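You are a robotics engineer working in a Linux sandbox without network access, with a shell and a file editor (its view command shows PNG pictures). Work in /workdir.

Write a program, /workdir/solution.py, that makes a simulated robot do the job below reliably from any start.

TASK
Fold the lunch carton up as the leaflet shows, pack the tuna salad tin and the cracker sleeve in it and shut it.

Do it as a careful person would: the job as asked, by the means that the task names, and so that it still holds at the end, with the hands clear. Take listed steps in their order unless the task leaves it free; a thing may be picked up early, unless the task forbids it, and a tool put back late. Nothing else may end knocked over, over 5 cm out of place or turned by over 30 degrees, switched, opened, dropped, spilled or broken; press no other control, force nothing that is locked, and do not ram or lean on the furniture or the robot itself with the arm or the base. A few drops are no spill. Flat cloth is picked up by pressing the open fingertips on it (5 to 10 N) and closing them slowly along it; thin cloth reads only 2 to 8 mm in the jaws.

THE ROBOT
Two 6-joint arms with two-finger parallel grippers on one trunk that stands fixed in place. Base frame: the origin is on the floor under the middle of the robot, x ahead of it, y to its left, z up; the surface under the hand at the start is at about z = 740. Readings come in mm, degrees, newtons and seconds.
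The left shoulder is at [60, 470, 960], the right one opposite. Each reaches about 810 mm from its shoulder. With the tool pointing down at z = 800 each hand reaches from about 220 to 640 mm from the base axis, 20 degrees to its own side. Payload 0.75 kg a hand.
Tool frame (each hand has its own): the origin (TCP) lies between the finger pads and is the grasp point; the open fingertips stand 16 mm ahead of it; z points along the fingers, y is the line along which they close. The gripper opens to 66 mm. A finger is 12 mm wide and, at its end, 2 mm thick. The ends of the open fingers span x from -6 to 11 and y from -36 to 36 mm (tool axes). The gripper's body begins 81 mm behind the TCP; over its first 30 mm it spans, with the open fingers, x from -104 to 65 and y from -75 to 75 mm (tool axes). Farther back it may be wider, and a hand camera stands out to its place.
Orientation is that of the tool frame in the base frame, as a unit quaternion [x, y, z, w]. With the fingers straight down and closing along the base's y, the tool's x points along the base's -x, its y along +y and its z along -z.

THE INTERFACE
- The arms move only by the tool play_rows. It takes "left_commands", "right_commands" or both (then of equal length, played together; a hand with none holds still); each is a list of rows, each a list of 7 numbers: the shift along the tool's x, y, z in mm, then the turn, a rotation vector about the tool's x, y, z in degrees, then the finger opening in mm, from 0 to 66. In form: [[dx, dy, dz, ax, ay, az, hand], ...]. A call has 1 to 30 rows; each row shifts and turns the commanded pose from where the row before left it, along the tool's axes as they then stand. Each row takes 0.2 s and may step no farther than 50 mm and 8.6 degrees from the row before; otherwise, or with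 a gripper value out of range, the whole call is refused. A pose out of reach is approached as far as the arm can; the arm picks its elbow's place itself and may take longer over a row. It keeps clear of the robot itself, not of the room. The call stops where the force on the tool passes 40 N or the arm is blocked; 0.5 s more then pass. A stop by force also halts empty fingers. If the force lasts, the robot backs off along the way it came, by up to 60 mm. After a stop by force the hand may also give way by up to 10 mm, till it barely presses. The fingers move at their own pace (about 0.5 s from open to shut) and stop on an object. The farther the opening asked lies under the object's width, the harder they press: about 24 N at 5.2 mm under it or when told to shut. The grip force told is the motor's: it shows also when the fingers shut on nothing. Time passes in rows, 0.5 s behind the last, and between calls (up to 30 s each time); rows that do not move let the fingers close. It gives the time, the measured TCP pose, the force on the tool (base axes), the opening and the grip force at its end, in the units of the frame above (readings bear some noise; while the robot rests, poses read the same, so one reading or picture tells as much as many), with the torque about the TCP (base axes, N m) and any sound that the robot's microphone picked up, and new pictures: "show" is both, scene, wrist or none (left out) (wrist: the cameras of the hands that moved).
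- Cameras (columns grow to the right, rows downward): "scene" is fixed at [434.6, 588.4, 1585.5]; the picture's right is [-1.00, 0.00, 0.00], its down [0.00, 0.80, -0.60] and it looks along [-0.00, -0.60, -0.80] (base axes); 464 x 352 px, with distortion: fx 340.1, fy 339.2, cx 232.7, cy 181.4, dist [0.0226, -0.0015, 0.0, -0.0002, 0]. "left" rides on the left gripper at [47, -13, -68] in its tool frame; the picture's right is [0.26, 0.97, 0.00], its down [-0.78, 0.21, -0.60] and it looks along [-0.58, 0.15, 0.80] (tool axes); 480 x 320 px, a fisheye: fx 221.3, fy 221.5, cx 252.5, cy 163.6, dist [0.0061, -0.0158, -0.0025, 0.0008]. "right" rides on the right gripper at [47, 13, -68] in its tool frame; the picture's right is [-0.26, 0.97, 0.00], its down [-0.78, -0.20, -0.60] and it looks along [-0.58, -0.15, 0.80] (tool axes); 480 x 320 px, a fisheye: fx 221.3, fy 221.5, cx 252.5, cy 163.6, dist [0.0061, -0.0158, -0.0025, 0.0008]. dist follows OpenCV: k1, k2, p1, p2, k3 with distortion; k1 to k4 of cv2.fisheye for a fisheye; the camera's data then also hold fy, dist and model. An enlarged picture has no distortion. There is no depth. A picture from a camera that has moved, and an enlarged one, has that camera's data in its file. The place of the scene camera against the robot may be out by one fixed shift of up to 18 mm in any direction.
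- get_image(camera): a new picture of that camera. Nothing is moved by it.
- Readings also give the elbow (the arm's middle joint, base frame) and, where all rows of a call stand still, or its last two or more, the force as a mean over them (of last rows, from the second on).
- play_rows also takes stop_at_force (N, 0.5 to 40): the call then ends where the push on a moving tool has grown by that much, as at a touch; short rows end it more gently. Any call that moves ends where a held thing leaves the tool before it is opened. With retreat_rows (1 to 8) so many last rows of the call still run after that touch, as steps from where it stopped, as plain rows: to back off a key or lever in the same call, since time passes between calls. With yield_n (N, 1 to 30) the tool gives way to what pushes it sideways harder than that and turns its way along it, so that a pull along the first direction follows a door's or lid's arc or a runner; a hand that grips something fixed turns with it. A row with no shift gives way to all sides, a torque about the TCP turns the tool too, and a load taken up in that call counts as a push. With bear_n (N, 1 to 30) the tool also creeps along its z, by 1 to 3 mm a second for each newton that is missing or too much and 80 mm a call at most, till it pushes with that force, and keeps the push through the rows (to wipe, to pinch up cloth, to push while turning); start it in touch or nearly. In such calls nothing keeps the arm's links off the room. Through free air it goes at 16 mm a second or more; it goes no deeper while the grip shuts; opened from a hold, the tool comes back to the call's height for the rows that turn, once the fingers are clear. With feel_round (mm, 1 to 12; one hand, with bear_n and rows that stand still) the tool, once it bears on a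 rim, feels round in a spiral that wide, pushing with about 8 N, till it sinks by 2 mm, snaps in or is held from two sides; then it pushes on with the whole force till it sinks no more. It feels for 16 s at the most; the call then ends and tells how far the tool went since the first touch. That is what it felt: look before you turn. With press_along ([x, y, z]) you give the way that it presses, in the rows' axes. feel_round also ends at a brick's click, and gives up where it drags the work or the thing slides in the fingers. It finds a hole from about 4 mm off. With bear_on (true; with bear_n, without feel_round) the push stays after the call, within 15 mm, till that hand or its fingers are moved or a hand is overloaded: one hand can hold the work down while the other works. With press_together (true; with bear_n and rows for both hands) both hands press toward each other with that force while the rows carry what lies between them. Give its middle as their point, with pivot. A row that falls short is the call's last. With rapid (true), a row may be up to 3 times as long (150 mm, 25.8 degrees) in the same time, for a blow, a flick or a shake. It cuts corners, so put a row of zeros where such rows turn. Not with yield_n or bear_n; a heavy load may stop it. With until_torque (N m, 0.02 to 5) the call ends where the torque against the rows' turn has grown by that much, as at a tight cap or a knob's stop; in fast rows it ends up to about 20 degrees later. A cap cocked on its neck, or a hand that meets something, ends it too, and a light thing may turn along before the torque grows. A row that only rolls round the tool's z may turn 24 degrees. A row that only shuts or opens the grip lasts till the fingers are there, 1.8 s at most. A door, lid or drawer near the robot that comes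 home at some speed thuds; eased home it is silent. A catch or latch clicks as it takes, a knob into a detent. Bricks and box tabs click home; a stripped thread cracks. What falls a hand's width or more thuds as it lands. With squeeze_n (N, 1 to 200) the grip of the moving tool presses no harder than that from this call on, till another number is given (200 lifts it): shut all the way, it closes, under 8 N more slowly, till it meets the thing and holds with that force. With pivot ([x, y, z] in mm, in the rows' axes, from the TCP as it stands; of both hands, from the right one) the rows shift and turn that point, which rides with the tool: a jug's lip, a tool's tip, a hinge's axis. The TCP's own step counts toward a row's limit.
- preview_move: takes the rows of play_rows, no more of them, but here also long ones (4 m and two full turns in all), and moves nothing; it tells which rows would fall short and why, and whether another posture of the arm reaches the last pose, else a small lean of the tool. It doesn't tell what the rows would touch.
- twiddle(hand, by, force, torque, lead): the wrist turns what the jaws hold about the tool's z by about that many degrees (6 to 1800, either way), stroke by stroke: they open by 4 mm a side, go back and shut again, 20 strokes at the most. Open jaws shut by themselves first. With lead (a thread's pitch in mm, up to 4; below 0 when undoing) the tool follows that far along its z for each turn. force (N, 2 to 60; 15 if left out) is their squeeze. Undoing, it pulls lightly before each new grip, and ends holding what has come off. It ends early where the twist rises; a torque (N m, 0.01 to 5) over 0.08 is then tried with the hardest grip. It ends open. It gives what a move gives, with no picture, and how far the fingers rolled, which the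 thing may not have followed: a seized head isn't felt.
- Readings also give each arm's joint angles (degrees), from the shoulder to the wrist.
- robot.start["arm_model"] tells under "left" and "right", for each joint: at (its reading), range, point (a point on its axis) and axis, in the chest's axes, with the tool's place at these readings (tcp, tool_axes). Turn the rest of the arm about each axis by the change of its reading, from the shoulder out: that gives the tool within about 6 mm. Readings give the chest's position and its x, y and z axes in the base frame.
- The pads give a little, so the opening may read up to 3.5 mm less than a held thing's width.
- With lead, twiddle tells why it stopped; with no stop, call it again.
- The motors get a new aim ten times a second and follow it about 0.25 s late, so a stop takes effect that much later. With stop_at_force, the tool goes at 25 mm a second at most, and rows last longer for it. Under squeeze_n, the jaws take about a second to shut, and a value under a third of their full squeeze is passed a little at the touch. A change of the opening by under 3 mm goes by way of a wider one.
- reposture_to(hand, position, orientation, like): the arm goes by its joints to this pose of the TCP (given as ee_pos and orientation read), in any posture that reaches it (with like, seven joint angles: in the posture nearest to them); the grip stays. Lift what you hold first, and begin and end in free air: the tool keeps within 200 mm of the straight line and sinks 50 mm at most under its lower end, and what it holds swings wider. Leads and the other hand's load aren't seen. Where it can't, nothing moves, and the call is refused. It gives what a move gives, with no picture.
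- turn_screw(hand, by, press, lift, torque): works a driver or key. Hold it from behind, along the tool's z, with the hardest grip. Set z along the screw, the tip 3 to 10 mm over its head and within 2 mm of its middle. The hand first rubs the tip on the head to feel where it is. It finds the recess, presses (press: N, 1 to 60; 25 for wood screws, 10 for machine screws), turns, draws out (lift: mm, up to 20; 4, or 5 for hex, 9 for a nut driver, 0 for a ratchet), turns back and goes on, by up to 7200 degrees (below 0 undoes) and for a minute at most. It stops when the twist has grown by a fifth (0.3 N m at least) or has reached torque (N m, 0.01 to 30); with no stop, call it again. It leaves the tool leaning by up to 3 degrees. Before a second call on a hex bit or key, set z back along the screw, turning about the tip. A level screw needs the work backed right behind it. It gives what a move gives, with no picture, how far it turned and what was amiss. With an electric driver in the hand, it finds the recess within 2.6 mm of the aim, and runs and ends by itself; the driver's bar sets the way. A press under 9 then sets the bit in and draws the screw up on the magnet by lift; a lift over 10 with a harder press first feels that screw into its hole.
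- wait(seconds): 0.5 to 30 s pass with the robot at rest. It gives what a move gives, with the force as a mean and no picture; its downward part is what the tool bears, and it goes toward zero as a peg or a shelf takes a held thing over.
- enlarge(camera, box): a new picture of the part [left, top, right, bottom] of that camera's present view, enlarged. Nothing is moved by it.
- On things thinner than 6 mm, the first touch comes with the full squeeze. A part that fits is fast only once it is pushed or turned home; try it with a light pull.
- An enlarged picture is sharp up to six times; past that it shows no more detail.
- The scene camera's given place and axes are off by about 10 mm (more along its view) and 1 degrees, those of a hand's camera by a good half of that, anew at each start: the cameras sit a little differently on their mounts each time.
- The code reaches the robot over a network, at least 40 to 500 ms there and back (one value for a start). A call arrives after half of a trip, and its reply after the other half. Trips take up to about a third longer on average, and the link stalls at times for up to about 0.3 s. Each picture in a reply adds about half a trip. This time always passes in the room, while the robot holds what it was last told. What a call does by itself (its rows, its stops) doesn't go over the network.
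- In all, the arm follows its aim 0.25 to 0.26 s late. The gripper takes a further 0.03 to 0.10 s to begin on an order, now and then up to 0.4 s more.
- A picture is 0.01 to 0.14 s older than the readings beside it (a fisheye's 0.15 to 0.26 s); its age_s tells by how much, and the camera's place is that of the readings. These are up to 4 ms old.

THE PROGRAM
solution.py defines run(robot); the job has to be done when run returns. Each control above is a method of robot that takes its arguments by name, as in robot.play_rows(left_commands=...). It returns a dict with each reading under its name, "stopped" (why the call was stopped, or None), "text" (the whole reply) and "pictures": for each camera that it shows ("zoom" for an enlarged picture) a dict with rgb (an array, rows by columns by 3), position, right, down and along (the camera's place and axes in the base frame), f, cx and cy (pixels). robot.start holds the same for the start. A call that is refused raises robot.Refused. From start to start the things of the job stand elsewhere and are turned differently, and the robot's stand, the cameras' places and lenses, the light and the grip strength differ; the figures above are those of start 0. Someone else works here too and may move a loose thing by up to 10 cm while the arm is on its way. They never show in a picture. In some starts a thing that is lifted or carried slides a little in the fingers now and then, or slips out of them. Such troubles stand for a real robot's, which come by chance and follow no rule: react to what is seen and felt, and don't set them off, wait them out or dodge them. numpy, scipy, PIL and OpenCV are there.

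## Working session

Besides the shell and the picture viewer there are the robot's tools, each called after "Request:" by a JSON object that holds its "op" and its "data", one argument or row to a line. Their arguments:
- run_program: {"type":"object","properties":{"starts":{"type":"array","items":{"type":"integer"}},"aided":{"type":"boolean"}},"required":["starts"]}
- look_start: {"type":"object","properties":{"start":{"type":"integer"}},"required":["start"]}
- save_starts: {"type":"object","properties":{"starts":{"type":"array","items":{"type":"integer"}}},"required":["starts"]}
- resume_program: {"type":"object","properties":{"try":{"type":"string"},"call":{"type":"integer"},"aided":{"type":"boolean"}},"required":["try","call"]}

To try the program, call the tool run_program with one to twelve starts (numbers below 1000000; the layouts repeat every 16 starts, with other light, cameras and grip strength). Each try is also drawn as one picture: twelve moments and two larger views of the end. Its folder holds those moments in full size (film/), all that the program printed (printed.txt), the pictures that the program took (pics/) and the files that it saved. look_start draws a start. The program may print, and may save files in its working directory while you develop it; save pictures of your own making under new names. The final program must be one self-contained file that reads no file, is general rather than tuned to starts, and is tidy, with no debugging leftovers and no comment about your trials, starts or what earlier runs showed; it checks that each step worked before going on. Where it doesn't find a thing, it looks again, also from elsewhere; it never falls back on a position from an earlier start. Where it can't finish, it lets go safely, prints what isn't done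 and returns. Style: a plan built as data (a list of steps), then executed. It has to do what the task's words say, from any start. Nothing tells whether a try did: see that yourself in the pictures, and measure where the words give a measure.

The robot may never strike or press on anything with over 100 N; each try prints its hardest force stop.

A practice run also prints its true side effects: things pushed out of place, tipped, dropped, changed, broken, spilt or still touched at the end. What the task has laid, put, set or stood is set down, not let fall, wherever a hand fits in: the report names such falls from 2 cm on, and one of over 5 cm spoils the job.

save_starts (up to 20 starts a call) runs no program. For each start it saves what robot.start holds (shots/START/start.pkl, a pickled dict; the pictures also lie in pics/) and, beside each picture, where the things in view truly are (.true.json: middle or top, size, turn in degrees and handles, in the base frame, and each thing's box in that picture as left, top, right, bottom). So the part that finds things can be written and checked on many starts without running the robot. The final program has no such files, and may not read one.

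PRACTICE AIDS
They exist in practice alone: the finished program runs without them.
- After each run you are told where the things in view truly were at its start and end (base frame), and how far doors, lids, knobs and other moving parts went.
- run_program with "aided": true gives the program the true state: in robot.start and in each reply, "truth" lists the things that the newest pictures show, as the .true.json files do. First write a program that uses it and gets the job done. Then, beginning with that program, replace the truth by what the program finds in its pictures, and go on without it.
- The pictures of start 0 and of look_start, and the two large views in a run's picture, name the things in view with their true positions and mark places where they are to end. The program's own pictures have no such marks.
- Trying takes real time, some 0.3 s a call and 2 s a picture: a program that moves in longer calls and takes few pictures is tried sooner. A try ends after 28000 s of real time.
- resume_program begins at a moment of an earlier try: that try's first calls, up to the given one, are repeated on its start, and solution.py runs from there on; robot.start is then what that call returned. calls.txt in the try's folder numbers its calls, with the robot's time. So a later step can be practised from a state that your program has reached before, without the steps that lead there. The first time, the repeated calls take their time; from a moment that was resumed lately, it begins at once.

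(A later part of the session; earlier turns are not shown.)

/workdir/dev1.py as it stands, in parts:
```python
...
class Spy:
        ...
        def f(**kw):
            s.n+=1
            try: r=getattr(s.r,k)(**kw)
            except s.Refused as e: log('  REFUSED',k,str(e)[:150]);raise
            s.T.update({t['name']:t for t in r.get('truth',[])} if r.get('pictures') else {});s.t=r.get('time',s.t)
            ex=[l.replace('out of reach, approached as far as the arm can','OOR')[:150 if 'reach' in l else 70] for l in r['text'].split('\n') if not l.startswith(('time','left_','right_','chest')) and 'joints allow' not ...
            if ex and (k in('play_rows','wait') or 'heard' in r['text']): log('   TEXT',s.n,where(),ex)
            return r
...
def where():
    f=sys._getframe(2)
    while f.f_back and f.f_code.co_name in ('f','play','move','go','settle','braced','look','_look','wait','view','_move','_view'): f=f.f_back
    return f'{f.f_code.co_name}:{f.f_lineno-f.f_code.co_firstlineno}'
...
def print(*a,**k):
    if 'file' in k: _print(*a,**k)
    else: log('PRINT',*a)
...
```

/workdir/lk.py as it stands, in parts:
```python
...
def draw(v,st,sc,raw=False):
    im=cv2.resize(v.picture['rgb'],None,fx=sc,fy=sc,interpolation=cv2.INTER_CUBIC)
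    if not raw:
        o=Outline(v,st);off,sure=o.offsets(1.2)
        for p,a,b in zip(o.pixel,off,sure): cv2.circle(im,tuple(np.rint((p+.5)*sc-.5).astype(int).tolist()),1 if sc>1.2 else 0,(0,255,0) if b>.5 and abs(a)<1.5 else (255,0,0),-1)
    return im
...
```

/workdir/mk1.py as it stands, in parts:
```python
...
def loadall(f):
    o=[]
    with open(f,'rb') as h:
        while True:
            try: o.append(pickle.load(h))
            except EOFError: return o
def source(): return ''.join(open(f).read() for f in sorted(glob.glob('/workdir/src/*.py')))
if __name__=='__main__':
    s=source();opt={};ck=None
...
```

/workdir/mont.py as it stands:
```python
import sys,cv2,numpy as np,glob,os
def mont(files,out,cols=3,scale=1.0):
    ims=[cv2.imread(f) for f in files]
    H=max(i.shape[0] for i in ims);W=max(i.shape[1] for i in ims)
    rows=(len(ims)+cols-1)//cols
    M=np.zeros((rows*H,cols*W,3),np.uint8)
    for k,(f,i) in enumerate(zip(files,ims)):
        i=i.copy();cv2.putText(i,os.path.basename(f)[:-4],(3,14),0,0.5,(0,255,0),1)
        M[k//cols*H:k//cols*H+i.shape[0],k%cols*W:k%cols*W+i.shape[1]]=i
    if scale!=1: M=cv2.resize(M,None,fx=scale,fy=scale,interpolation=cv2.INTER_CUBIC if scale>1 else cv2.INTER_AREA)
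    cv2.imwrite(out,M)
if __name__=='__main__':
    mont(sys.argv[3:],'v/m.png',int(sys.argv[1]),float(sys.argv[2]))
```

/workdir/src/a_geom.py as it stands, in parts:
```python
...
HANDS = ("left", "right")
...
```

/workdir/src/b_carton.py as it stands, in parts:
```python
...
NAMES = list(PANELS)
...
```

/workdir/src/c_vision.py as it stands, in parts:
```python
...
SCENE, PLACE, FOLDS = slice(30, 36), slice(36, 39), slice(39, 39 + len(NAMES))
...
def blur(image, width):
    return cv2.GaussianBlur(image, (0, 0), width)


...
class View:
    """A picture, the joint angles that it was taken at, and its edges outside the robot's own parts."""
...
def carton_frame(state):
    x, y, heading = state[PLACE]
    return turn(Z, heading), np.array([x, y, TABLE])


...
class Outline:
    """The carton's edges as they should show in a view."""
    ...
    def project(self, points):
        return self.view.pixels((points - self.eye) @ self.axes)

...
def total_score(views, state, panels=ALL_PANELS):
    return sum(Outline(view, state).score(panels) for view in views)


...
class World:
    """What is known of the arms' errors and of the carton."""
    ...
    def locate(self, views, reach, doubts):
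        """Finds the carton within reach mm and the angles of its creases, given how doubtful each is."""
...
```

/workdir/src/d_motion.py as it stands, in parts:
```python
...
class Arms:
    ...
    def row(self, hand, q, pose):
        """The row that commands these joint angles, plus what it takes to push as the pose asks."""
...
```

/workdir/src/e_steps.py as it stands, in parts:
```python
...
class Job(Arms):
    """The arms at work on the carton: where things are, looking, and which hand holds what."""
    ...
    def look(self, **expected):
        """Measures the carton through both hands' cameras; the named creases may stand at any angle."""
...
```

View /workdir/v/m.png

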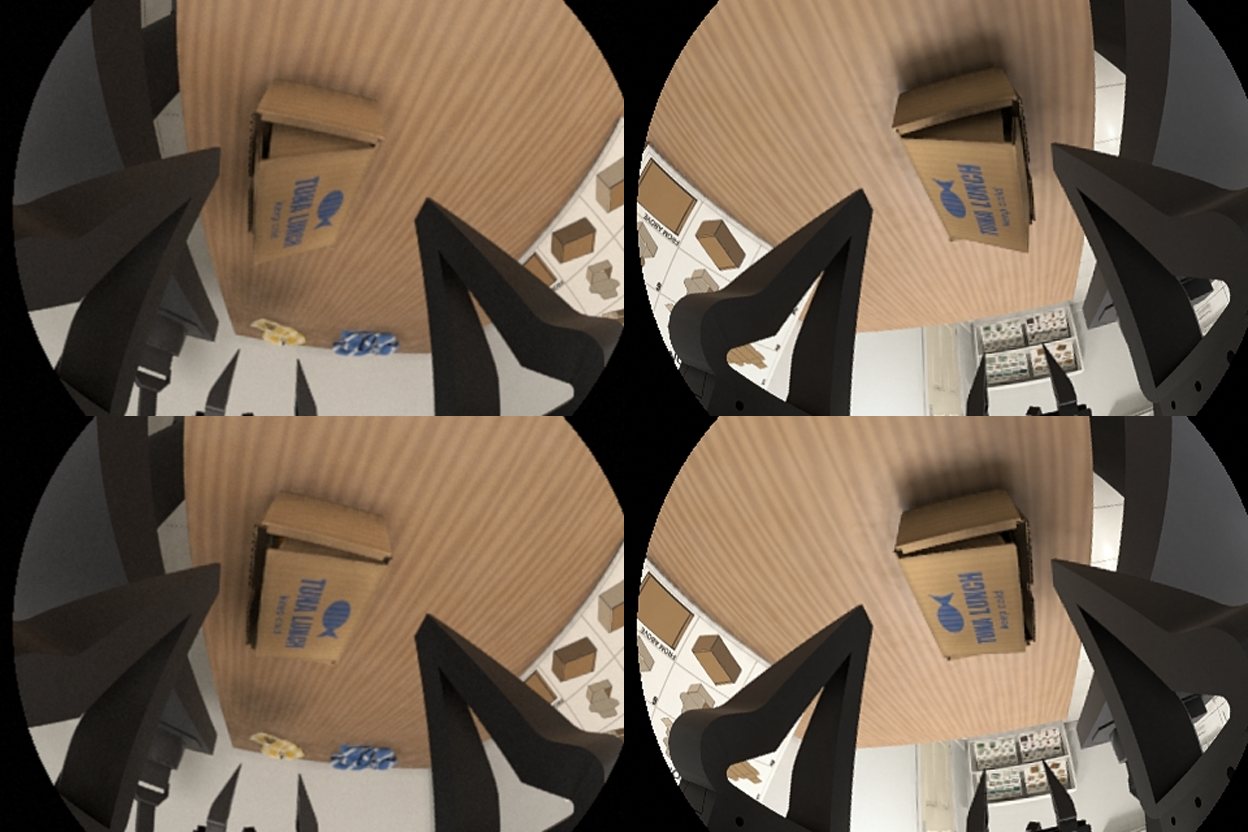

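```bash
cd /workdir
nproc; ls runs/*/looks.pkl; cat ed.py; cat mk1.py
cat > ev.py <<'E'
"""ev.py [all] : offline test of World.locate on saved looks"""
import sys,mk1,glob,time,os
os.environ['OMP_NUM_THREADS']='1'
exec(mk1.source())
cv2.setNumThreads(1)
from multiprocessing import Pool
SH={'front':'F','back':'B','lid':'L','tuck':'T'}
def sh(n): return SH.get(n) or ''.join(w[0] for w in n.split())
LO=[dict(l,run=f[5:8]+'_'+f.split('start')[1].split('/')[0]) for f in sorted(glob.glob('runs/*/looks.pkl')) if int(f[5:8])>=75 for l in mk1.loadall(f) if l['views'][0][0]!='scene']
def one(i):
    l=LO[i];w=World();w.state=l['prior'].copy();V=[View(*v) for v in l['views']];t=time.process_time()
    st,ag=w.locate(V,l['reach'],l['doubts']);return st,ag,time.process_time()-t
if __name__=='__main__':
    I=[i for i,l in enumerate(LO) if (l['doubts']>6).any() or 'all' in sys.argv]
    with Pool() as p: R=p.map(one,I,1)
    E={};G={}
    for i,(st,ag,t) in zip(I,R):
        l=LO[i]
        for k,n in enumerate(NAMES):
            a,b=st[FOLDS][k],l['truth'][FOLDS][k]
            if b==b: (E if l['doubts'][k]>6 else G).setdefault(n.replace('left ','').replace('right ',''),[]).append((a-b,f"{l['run']}:{l['n']} {sh(n)}={a:.0f}({b:.0f})"))
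    for n,e in E.items(): print(n,len(e),'med %.1f'%np.median([abs(x[0]) for x in e]),'|',*[x[1] for x in e if abs(x[0])>(12 if n[-3:] in('ear','top','ner') else 5)])
    print('firm',*['%s %.1f/%.0f'%(n,*np.percentile([abs(x[0]) for x in e],[50,95])) for n,e in G.items()])
    print('n',len(I),'time',np.mean([r[2] for r in R]).round(1),'ag min',np.sort([r[1] for r in R])[:4].round(2))
E
time OMP_NUM_THREADS=1 OPENBLAS_NUM_THREADS=1 python3 ev.py
```

```text
2
runs/072_start0/looks.pkl
runs/072_start4/looks.pkl
runs/072_start9/looks.pkl
runs/073_start0/looks.pkl
runs/073_start4/looks.pkl
runs/074_start0/looks.pkl
runs/075_start0/looks.pkl
runs/076_start0/looks.pkl
runs/077_start0/looks.pkl
runs/078_start0/looks.pkl
runs/078_start3/looks.pkl
runs/078_start4/looks.pkl
runs/078_start9/looks.pkl
runs/079_start3/looks.pkl
runs/079_start4/looks.pkl
runs/079_start9/looks.pkl
def ed(f,*pairs):
    f=f if '.' in f else __import__('glob').glob(f'/workdir/src/{f}_*.py')[0]
    s=open(f).read()
    for a,b in zip(pairs[::2],pairs[1::2]):
        if s.count(a)!=1: print('!!',s.count(a),a[:70]);continue
        s=s.replace(a,b)
    open(f,'w').write(s)
def fn(f,name,new,after=None):
    """replace (or insert after another) a top-level function or a method"""
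    import re
    f=f if '.' in f else __import__('glob').glob(f'/workdir/src/{f}_*.py')[0]
    s=open(f).read();m=re.search(r'^( *)(def|class) '+(after or name)+r'[(:]',s,re.M);ind=len(m[1])
    e=re.compile(r'\n+(?= {0,%d}\S)|\n*\Z'%ind).search(s,m.end())
    new=new.strip('\n')
    s=s[:e.start()]+('\n\n' if ind else '\n\n\n')+new+s[e.start():] if after else s[:m.start()]+new+s[e.start() if new else e.end():]
    open(f,'w').write(s)
"""mk1.py [opt=..] [from=RUN:stepword] ; 'final' builds the plain file"""
import sys,pickle,base64,zlib,glob
def loadall(f):
    o=[]
    with open(f,'rb') as h:
        while True:
            try: o.append(pickle.load(h))
            except EOFError: return o
def source(): return ''.join(open(f).read() for f in sorted(glob.glob('/workdir/src/*.py')))
if __name__=='__main__':
    s=source();opt={};ck=None
    if sys.argv[1:]!=['final']:
        for a in sys.argv[1:]:
            k,v=a.split('=')
            if k=='from':
                r,w=v.split(':');c=[c for c in loadall(glob.glob(f'runs/{r}*/ckpt.pkl')[0]) if w in c['step']][0];print('resume',r,c['n'],c['step']);ck=base64.b64encode(zlib.compress(pickle.dumps(c)))
            else: opt[k]=v.split(',') if k in('peek','cam') else v
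        s+=open('dev1.py').read().replace('__OPT__',repr(opt)).replace('__CKPT__',repr(ck))
    open('solution.py','w').write(s)
back 9 med 2.3 | 078_4:206 B=96(-0) 078_9:181 B=-21(1)
outer 11 med 1.2 | 075_0:351 lo=97(90) 078_0:357 lo=11(50) 078_0:421 lo=16(50) 079_4:348 lo=97(90) 079_9:396 lo=97(90)
top 13 med 14.5 | 075_0:351 lt=120(79) 076_0:427 rt=91(77) 078_0:357 lt=70(52) 078_0:413 lt=28(43) 078_0:421 lt=101(43) 079_3:291 lt=31(1) 079_4:348 lt=132(82) 079_9:396 lt=136(75)
inner 14 med 8.1 | 075_0:351 li=115(100) 078_0:357 li=24(64) 078_0:413 li=84(68) 078_0:421 li=31(68) 079_3:291 li=-25(1) 079_4:425 ri=84(100)
wing 6 med 2.0 |
tuck 6 med 1.6 | 079_4:637 T=80(104)
lid 4 med 1.4 | 079_4:637 L=87(61)
front 15 med 1.1 | 078_3:115 F=96(0) 078_3:136 F=95(0)
front ear 27 med 1.2 | 078_0:197 lfe=90(-11) 079_4:207 lfe=-12(2) 079_9:157 lfe=89(-10)
back ear 26 med 2.8 | 078_4:206 lbe=108(10) 078_4:206 rbe=-22(-7) 078_9:181 lbe=105(9) 078_9:192 rbe=25(-12) 079_3:173 lbe=77(-12)
firm lid 0.7/4 tuck 1.1/2 front ear 0.5/4 back ear 0.6/5 outer 0.4/3 top 0.5/5 inner 0.4/2 wing 0.8/4 front 1.1/3 back 0.4/3
n 84 time 0.6 ag min [0.12 0.13 0.27 0.39]
real	0m31.824s
user	1m0.780s
sys	0m1.033s
```

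```bash
cd /workdir && cat > t14.py <<'E'
from ev import *
from lk import draw
rows=[]
for key in sys.argv[1:]:
    r,n=key.split(':');l=[l for l in LO if l['run']==r and l['n']==int(n)][0];st=np.where(np.isnan(l['truth']),l['prior'],l['truth']);row=[]
    for v in l['views']:
        V=View(*v);r_,g,b=cv2.split(blur(V.colour,1.2));wood=(V.clear>0)&(r_-b>0.3)
        c=(g-r_);c-=np.median(c[wood]);d=g-b;d-=np.median(d[wood])
        im=np.clip(128+(c+0.5*d)*1800,0,255).astype(np.uint8)
        row+=[draw(V,st,1)[:270,70:410],np.dstack([im]*3)[:270,70:410]]
    rows.append(np.hstack(row))
cv2.imwrite('v/m.png',np.vstack(rows)[...,::-1])
E
python3 t14.py 079_9:157 079_3:173 079_4:348 078_0:357
```

```text
(no output)
```

View /workdir/v/m.png

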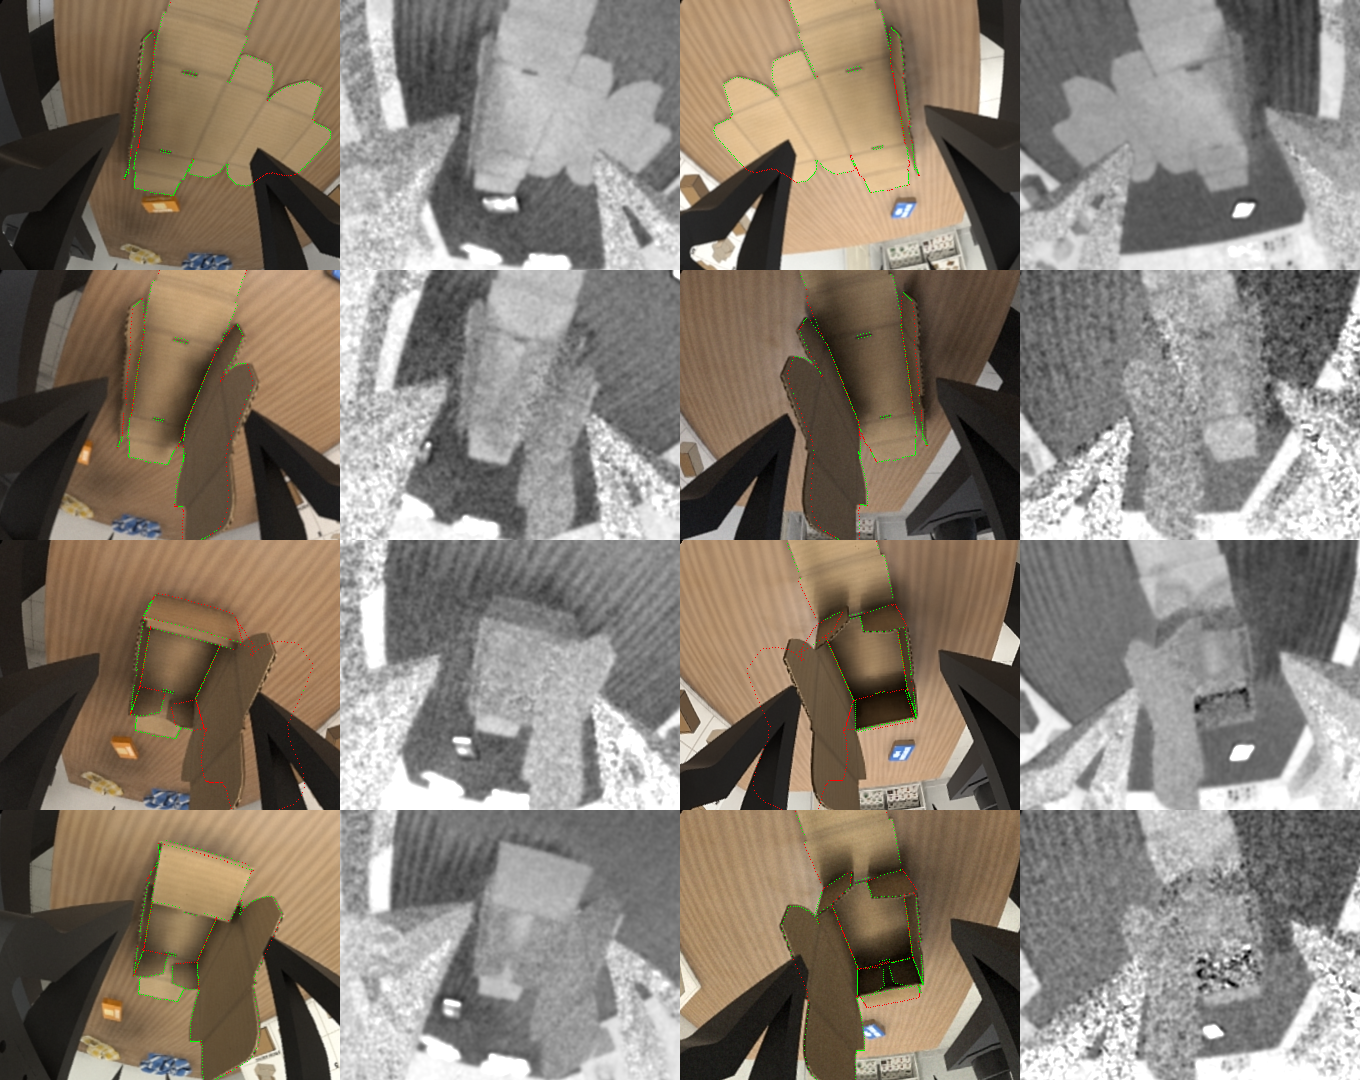

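```bash
cd /workdir && cp -r src src_079 && cat > ev.py <<'E'
"""ev.py [P=val..]: sequential offline replay of World.locate on saved looks (+ the same check on the look before the step)"""
import os
os.environ['OMP_NUM_THREADS']=os.environ['OPENBLAS_NUM_THREADS']='1'
import sys,mk1,glob,time
PRM=dict(a.split('=') for a in sys.argv[1:] if '=' in a)
def P(k,d): return float(PRM.get(k,d))
exec(mk1.source())
cv2.setNumThreads(1)
from multiprocessing import Pool
SH={'front':'F','back':'B','lid':'L','tuck':'T'}
def sh(n): return SH.get(n) or ''.join(w[0] for w in n.split())
LO=[dict(l,run=f[5:8]+'_'+f.split('start')[1].split('/')[0]) for f in sorted(glob.glob('runs/*/looks.pkl')) if int(f[5:8])>=P('r',75) for l in mk1.loadall(f) if l['views'][0][0]!='scene']
RUNS=sorted({l['run'] for l in LO})
def expect(l):
    e={n:l['prior'][FOLDS][k] for k,n in enumerate(NAMES) if l['doubts'][k]>20}
    for h in HANDS:
        if h+' top' in e and h+' inner' not in e: e[h+' inner']=e.pop(h+' top')
        if h+' inner' in e and e[h+' inner']>50: e[h+' top']=80
    if e.get('lid',0)>50: e['tuck']=90
    return e
def do(l,V,folds,e):
    j=Job.__new__(Job);j.world=w=World();w.state=l['prior'].copy();w.state[FOLDS]=folds;j.view=lambda h:V[HANDS.index(h)];ag=[]
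    def loc(*a): r=World.locate(w,*a);ag.append(r[1]);return r
    w.locate=loc
    try: j.look(**e)
    except Trouble: pass
    return w.state,ag
def one(r):
    out=[];folds=None;prev=None
    for i,l in enumerate(LO):
        if l['run']!=r: continue
        V=[View(*v) for v in l['views']];t=time.process_time();e=expect(l)
        if folds is None: folds=l['prior'][FOLDS]
        if not e and abs(folds).max()<5: prev=i,V;continue
        if e and prev and not any(k in expect(LO[prev[0]]) for k in e): out.append((prev[0],'*',e,*do(LO[prev[0]],prev[1],folds,e),0));t=time.process_time()
        st,ag=do(l,V,folds,e);out.append((i,'',e,st,ag,time.process_time()-t));prev=i,V
        tr=l['truth'][FOLDS];folds=np.where(abs(st[FOLDS]-tr)>25,tr,st[FOLDS])
    return out
if __name__=='__main__':
    with Pool() as p: R=sum(p.map(one,sorted(RUNS,key=lambda r:-sum(l['run']==r for l in LO)),1),[])
    E={};G={};PL=[];LOW=[]
    for i,m,e,st,ag,t in R:
        l=LO[i];tag=f"{l['run'][1:]}:{l['n']}{m}"
        if ag[0]<=.5: LOW.append(tag+' '+'/'.join('%.2f'%a for a in ag))
        if ag[-1]<=.5: continue
        PL.append(abs(st[PLACE]-l['truth'][PLACE]))
        for k,n in enumerate(NAMES):
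            a,b=st[FOLDS][k],l['truth'][FOLDS][k]
            if 'inner' in n: a,b=a+st[FOLDS][k-1],b+l['truth'][FOLDS][k-1]
            if b==b and 'top' not in n: (E if n in e else G).setdefault(n.replace('left ','').replace('right ',''),[]).append((a-b,f"{tag} {sh(n)}={a:.0f}({b:.0f})"))
    for D in E,G:
        for n,e in D.items():
            bad=[x[1] for x in e if abs(x[0])>(20 if n[-3:] in('ear','ner') else 7)]
            print('LF'[D is G],n,len(e),'%.1f/%.0f'%(*np.percentile([abs(x[0]) for x in e],[50,95]),),'bad',len(bad),*bad[:int(P('k',5))],end='\n' if P('k',5) else '; ')
    print('low',*LOW);print('place',np.nanpercentile(PL,[50,99],axis=0).round(1).tolist(),'time',np.mean([r[-1] for r in R]).round(1))
E
time python3 ev.py
```

```text
L front 23 0.9/96 bad 4 78_3:103* F=42(0) 78_3:115 F=96(0) 78_3:122* F=96(0) 78_3:136 F=96(0)
L front ear 41 3.1/49 bad 8 79_4:189* lfe=25(-12) 79_4:255* rfe=15(-12) 79_9:157 lfe=89(-10) 79_9:246* rfe=39(-10) 78_0:250* rfe=30(-11)
L back 12 0.9/2 bad 0
L back ear 34 1.9/94 bad 5 79_4:147* rbe=98(0) 79_9:169* rbe=51(1) 78_0:146* rbe=92(1) 79_3:173 lbe=77(-12) 78_4:147* rbe=98(0)
L outer 16 0.6/36 bad 3 79_9:365* lo=59(40) 78_0:357 lo=3(50) 78_0:421 lo=17(50)
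L inner 17 4.3/174 bad 7 79_4:317* li=208(2) 79_9:337* li=91(2) 79_9:365* li=88(2) 78_0:357 li=143(116) 78_0:421 li=132(110)
L wing 12 2.5/115 bad 4 79_4:532* rw=32(0) 79_9:586* rw=131(0) 79_9:616* lw=101(-1) 76_0:535* rw=23(1)
L tuck 13 1.9/34 bad 3 79_4:637 T=79(104) 79_4:658* T=88(104) 79_9:635* T=47(0)
L lid 8 1.1/29 bad 3 79_4:637 L=89(61) 79_4:645 L=91(61) 79_4:658* L=88(61)
F back 139 0.4/3 bad 0
F lid 180 0.9/7 bad 8 79_4:696 L=95(84) 79_9:577 L=-6(1) 76_0:492 L=11(0) 76_0:527 L=12(0) 76_0:535 L=9(0)
F front ear 349 1.4/14 bad 6 79_4:523 lfe=109(89) 79_4:532 lfe=110(89) 79_4:532* lfe=113(89) 79_4:553 lfe=113(89) 79_4:559 lfe=115(89)
F back ear 290 2.5/16 bad 6 79_4:425 lbe=67(89) 79_4:437 lbe=66(89) 79_4:442 lbe=65(89) 79_4:523 rbe=69(89) 76_0:427 lbe=69(89)
F outer 283 0.8/7 bad 15 79_4:488 lo=97(90) 79_4:523 lo=97(90) 79_4:532 lo=97(90) 79_4:532* lo=99(90) 79_4:553 lo=98(90)
F wing 368 0.8/5 bad 7 76_0:427 lw=-10(-1) 76_0:439 lw=-9(-1) 76_0:444 lw=-9(-1) 76_0:453 lw=-10(-1) 76_0:535 lw=-9(-1)
F inner 219 2.4/19 bad 7 79_4:437 li=159(179) 79_4:649 li=204(179) 79_4:676 li=202(179) 79_9:616* ri=159(179) 79_9:651 ri=157(179)
F front 143 1.3/9 bad 16 79_4:696 F=93(84) 79_9:208 F=79(88) 79_9:208* F=77(88) 79_3:204 F=95(88) 79_3:224 F=95(87)
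F tuck 117 1.4/10 bad 7 79_4:658 T=82(104) 79_4:696 T=80(92) 76_0:527 T=9(0) 76_0:535 T=12(0) 76_0:535* T=14(0)
low 79_4:348 0.45/0.45 79_4:360 0.39/0.37 79_4:372 0.38/0.38 79_4:380 0.44/0.44 79_4:392 0.46/0.46 79_4:392* 0.46/0.46 79_4:406 0.45/0.51 79_9:396 0.46/0.46 79_9:407 0.42/0.41 79_9:418 0.39/0.40 79_9:426 0.43/0.43 79_9:438 0.40/0.40 79_9:438* 0.37/0.40 79_9:452 0.49/0.49 79_9:474 0.45/0.46 79_9:486 0.45/0.43 79_9:491 0.45/0.43 79_9:500 0.46/0.46 79_9:536 0.49/0.48 78_0:326 0.42/0.33 78_0:326* 0.44/0.45 78_0:390 0.49/0.66 79_3:300 0.48/0.50 76_0:640 0.43/0.45 78_4:206 0.14/0.20 78_9:181 0.13/0.24 78_9:192 0.43/0.35 75_0:351 0.43/0.42 75_0:363 0.46/0.47 75_0:375 0.46/0.45
place [[0.4, 0.5, 0.2], [4.1, 2.9, 1.6]] time 0.7
real	2m7.922s
user	4m9.077s
sys	0m3.944s
```

```bash
cd /workdir && cat > t15.py <<'E'
from ev import *
import lk
rows=[]
for key in [a for a in sys.argv[1:] if ':' in a]:
    r,n=key.split(':');l=[l for l in LO if l['run']==r and l['n']==int(n)][0];st=np.where(np.isnan(l['truth']),l['prior'],l['truth']);row=[]
    print(key,l['where'],[f'{sh(n)}={t:.0f}' for n,t in zip(NAMES,l['truth'][FOLDS])])
    for v in l['views']:
        V=View(*v);sc=P('s',3.5);o=Outline(V,st);c=o.project(carton_frame(st)[1]+[0,0,40])*sc;im=lk.draw(V,st,sc,P('raw',0))
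        row.append(cv2.getRectSubPix(im,(600,520),tuple(c.tolist())))
    rows.append(np.hstack(row))
cv2.imwrite('v/m.png',np.clip(np.vstack(rows)[...,::-1]*P('g',1.4),0,255))
E
python3 t15.py 079_4:488 079_9:685
```

```text
079_4:488 carry_out:5 ['f=nan', 'F=nan', 'B=nan', 'L=0', 'T=0', 'lfe=89', 'lbe=nan', 'lo=90', 'lt=92', 'li=87', 'lw=-0', 'rfe=89', 'rbe=nan', 'ro=90', 'rt=91', 'ri=88', 'rw=0']
079_9:685 carry_out:5 ['f=nan', 'F=nan', 'B=nan', 'L=nan', 'T=nan', 'lfe=89', 'lbe=89', 'lo=90', 'lt=93', 'li=86', 'lw=92', 'rfe=89', 'rbe=89', 'ro=90', 'rt=93', 'ri=86', 'rw=93'][ WARN:0@0.859] global loadsave.cpp:1063 imwrite_ Unsupported depth image for selected encoder is fallbacked to CV_8U.
```

View /workdir/v/m.png

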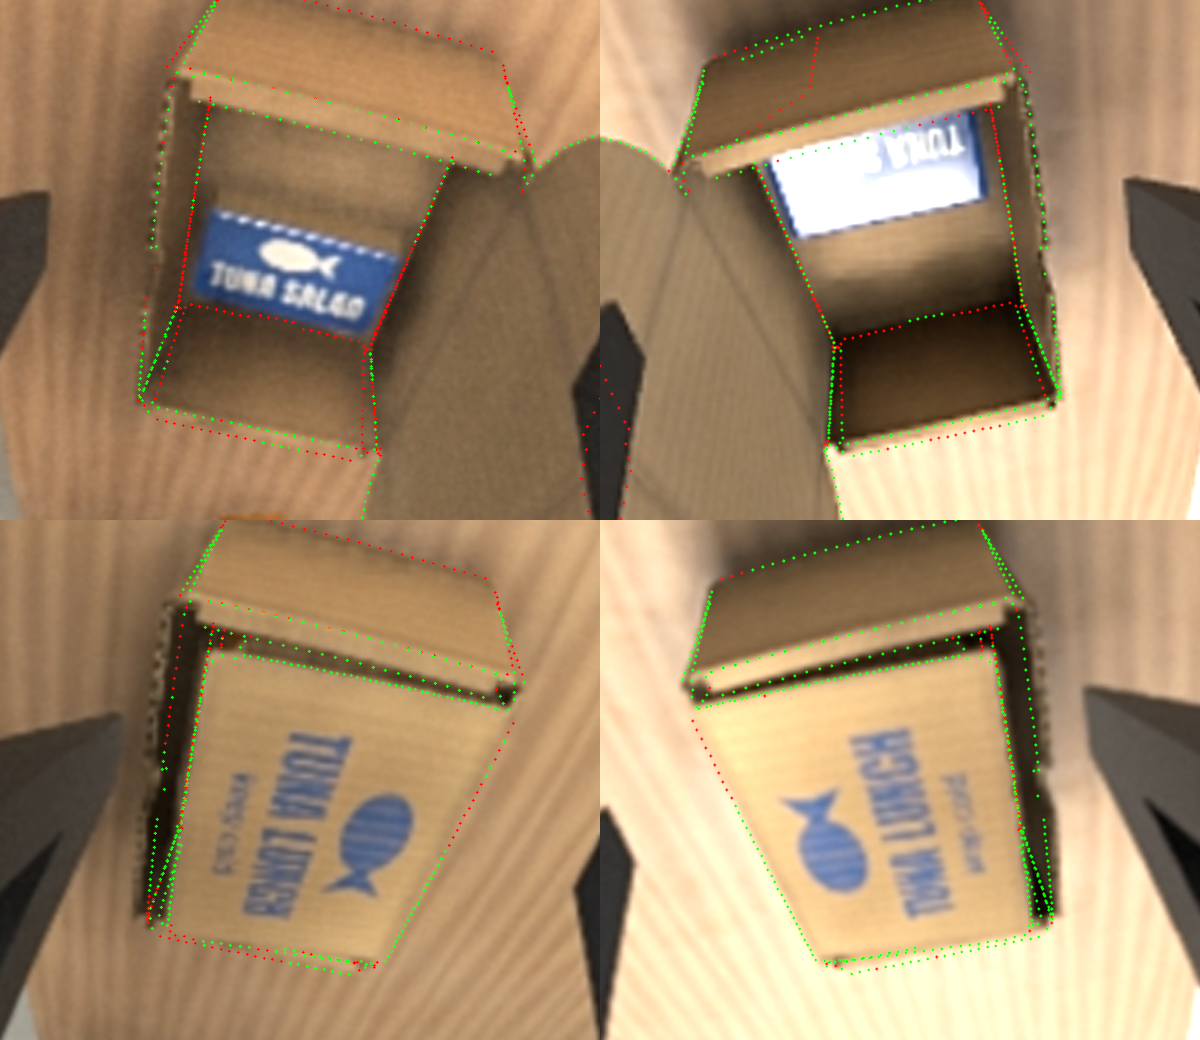

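```bash
cd /workdir && ls runs/079_start9 runs/079_start9/film | tr '\n' ' '; python3 - <<'E'
import json,glob
f=glob.glob('shots/0/pics/*scene*.true.json')[0]
for t in json.load(open(f)) if isinstance(json.load(open(f)),list) else json.load(open(f))['things']:
    if 'front wall' in t['name'] or t['name'].endswith(('lid','carton','left wall top')): print(t)
E
grep -E "LOOK|STEP" runs/079_start9/log.txt | sed -E 's/\[[^]]*\]//g; s/ +/ /g; s/err|tilt 0//g' | grep -E "STEP|F=[0-9]+ |F=[0-9]+\([0-9]" | cut -c1-70 | tr '\n' ';'
```

```text
runs/079_start9: calls.txt ckpt.pkl film film.png log.txt looks.pkl moves.txt pics printed.txt solution.py views.pkl  runs/079_start9/film: 00_0s.png 01_42s.png 02_80s.png 03_108s.png 04_169s.png 05_249s.png 06_363s.png 07_500s.png 08_695s.png 09_816s.png 10_956s.png 11_1112s.png {'name': 'lunch carton', 'centre': [382.0, -1.0, 741.0], 'size': [166.0, 98.0, 3.0], 'yaw': -92.0, 'tilt': 0, 'foot_top_z': [740.0, 743.0], 'box': [235, 173, 270, 219]}
{'name': 'lunch carton left wall top', 'centre': [387.0, 148.0, 741.0], 'moves': 'turns', 'axis': [1.0, -0.03, 0.0], 'pivot': [387.0, 145.0, 741.0], 'now': -0.0, 'shut_open': [90.0, 0.0], 'box': [236, 238, 270, 241]}
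{'name': 'lunch carton front wall', 'centre': [302.0, 1.0, 741.0], 'moves': 'turns', 'axis': [0.03, 1.0, 0.0], 'pivot': [333.0, 0.0, 741.0], 'now': 0.0, 'shut_open': [90.0, 0.0], 'box': [268, 174, 292, 219]}
STEP find the blank 2 1.6;STEP square the blank 78 118.2;STEP raise the front wall 123 186.5; LOOK 145  ag 0.74  F=24 ; LOOK 157  ag 0.74  F=85 lfe=89(-10) rfe=-10 ;STEP raise the back wall 157 258.2; LOOK 169  ag 0.77 tilt 1 F=86 ;STEP fold the left front ear in 199 362.6; LOOK 208  ag 0.61  F=79(88) B=84 lfe=-4(-10) ; LOOK 218  ag 0.58  F=90(87) B=84 lfe=96 ;STEP fold the left back ear in 218 392.2; LOOK 227  ag 0.58  F=88 B=81 lbe=72 ;STEP fold the right front ear in 227 410.6; LOOK 246  ag 0.63  F=85 B=81 ; LOOK 256  ag 0.61  F=85 B=80 rfe=97(94) ;STEP fold the right back ear in 256 448.9; LOOK 265  ag 0.61  F=85 B=77 rbe=76(73) ;STEP raise the left side wall 265 466.6; LOOK 285  ag 0.59  F=88 B=77 ; LOOK 299  ag 0.53  F=88 B=74 lo=40(nan) lt=2(nan) ;STEP roll the left inner wall in 299 515.0; LOOK 328  ag 0.52  F=87 B=74 ; LOOK 337  ag 0.68  F=87 B=74(nan) ; LOOK 356  ag 0.51  F=86 B=74 ; LOOK 365  ag 0.65  F=84(87) B=75(nan) ;STEP latch the left tab 396 653.6; LOOK 407  ag 0.41  F=89 B=80(91) ; LOOK 418  ag 0.51  F=88 B=90 lt=80(91) li=103(88) ;STEP raise the right side wall 418 680.3; LOOK 438  ag 0.52  F=89 B=91 ; LOOK 452  ag 0.41  F=90(87) B=91(84) lt=85(91) lw=-6(-1) rfe=100(94) ;STEP roll the right inner wall in 452 734.3; LOOK 474  ag 0.50  F=89 B=83 lt=96(91) ro=88(nan) rt=90(80) ri=92(100;STEP latch the right tab 474 776.2; LOOK 486  ag 0.52  F=86 B=83 rt=81(91) ri=100(88) ;STEP place the tray 486 793.6; LOOK 491  ag 0.57  F=88 B=83 ;STEP pack the tuna salad tin 500 810.5;STEP pack the cracker sleeve 536 854.4;STEP fold the right lid wing 577 907.0; LOOK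 586  ag 0.70  F=87 B=84 ; LOOK 604  ag 0.69  F=87 B=85 rw=96(93) ;STEP fold the left lid wing 604 958.3; LOOK 616  ag 0.65  F=86 B=86 rbe=83(91) rt=89(95) ; LOOK 635  ag 0.66  F=87 B=85 lw=91 ;STEP fold the tuck flap 635 1015.1; LOOK 651  ag 0.72  F=87 B=84 T=51(48) ;STEP shut the lid 651 1038.8; LOOK 666  ag 0.72  F=88 B=85 T=49 ;
```

```bash
cd /workdir && tail -c 600 runs/079_start9/printed.txt; cat > t16.py <<'E'
from ev import *
for key in [a for a in sys.argv[1:] if ':' in a]:
    r,n,c,a,b=key.split(':');l=[l for l in LO if l['run']==r and l['n']==int(n)][0];st=np.where(np.isnan(l['truth']),l['prior'],l['truth']);V=[View(*v) for v in l['views']]
    k=[sh(n) for n in NAMES].index(c);o=[]
    for x in np.linspace(int(a),int(b),13): st[FOLDS][k]=x;o.append('%.0f:%.1f'%(x,total_score(V,st)))
    print(key,*o)
E
python3 t16.py 079_9:685:F:70:94 079_4:696:F:70:94 079_4:637:L:52:100; python3 mont.py 1 1 runs/079_start9/film/11_1112s.png; python3 -c "
import cv2;a=cv2.imread('runs/079_start9/film.png');print(a.shape);h=a.shape[0];cv2.imwrite('v/m.png',a[int(h*.58):])"
```

```text
079_9:685:F:70:94 70:156.0 72:157.2 74:157.5 76:159.6 78:164.3 80:175.0 82:182.3 84:186.1 86:181.8 88:175.8 90:173.6 92:174.7 94:178.5
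079_4:696:F:70:94 70:118.0 72:119.6 74:119.3 76:120.0 78:122.6 80:134.7 82:140.2 84:147.3 86:142.9 88:138.5 90:134.4 92:132.6 94:133.3
079_4:637:L:52:100 52:69.7 56:63.8 60:52.8 64:48.0 68:71.7 72:87.0 76:81.0 80:77.8 84:83.9 88:92.2 92:93.2 96:93.7 100:94.1
(1000, 1280, 3)
```

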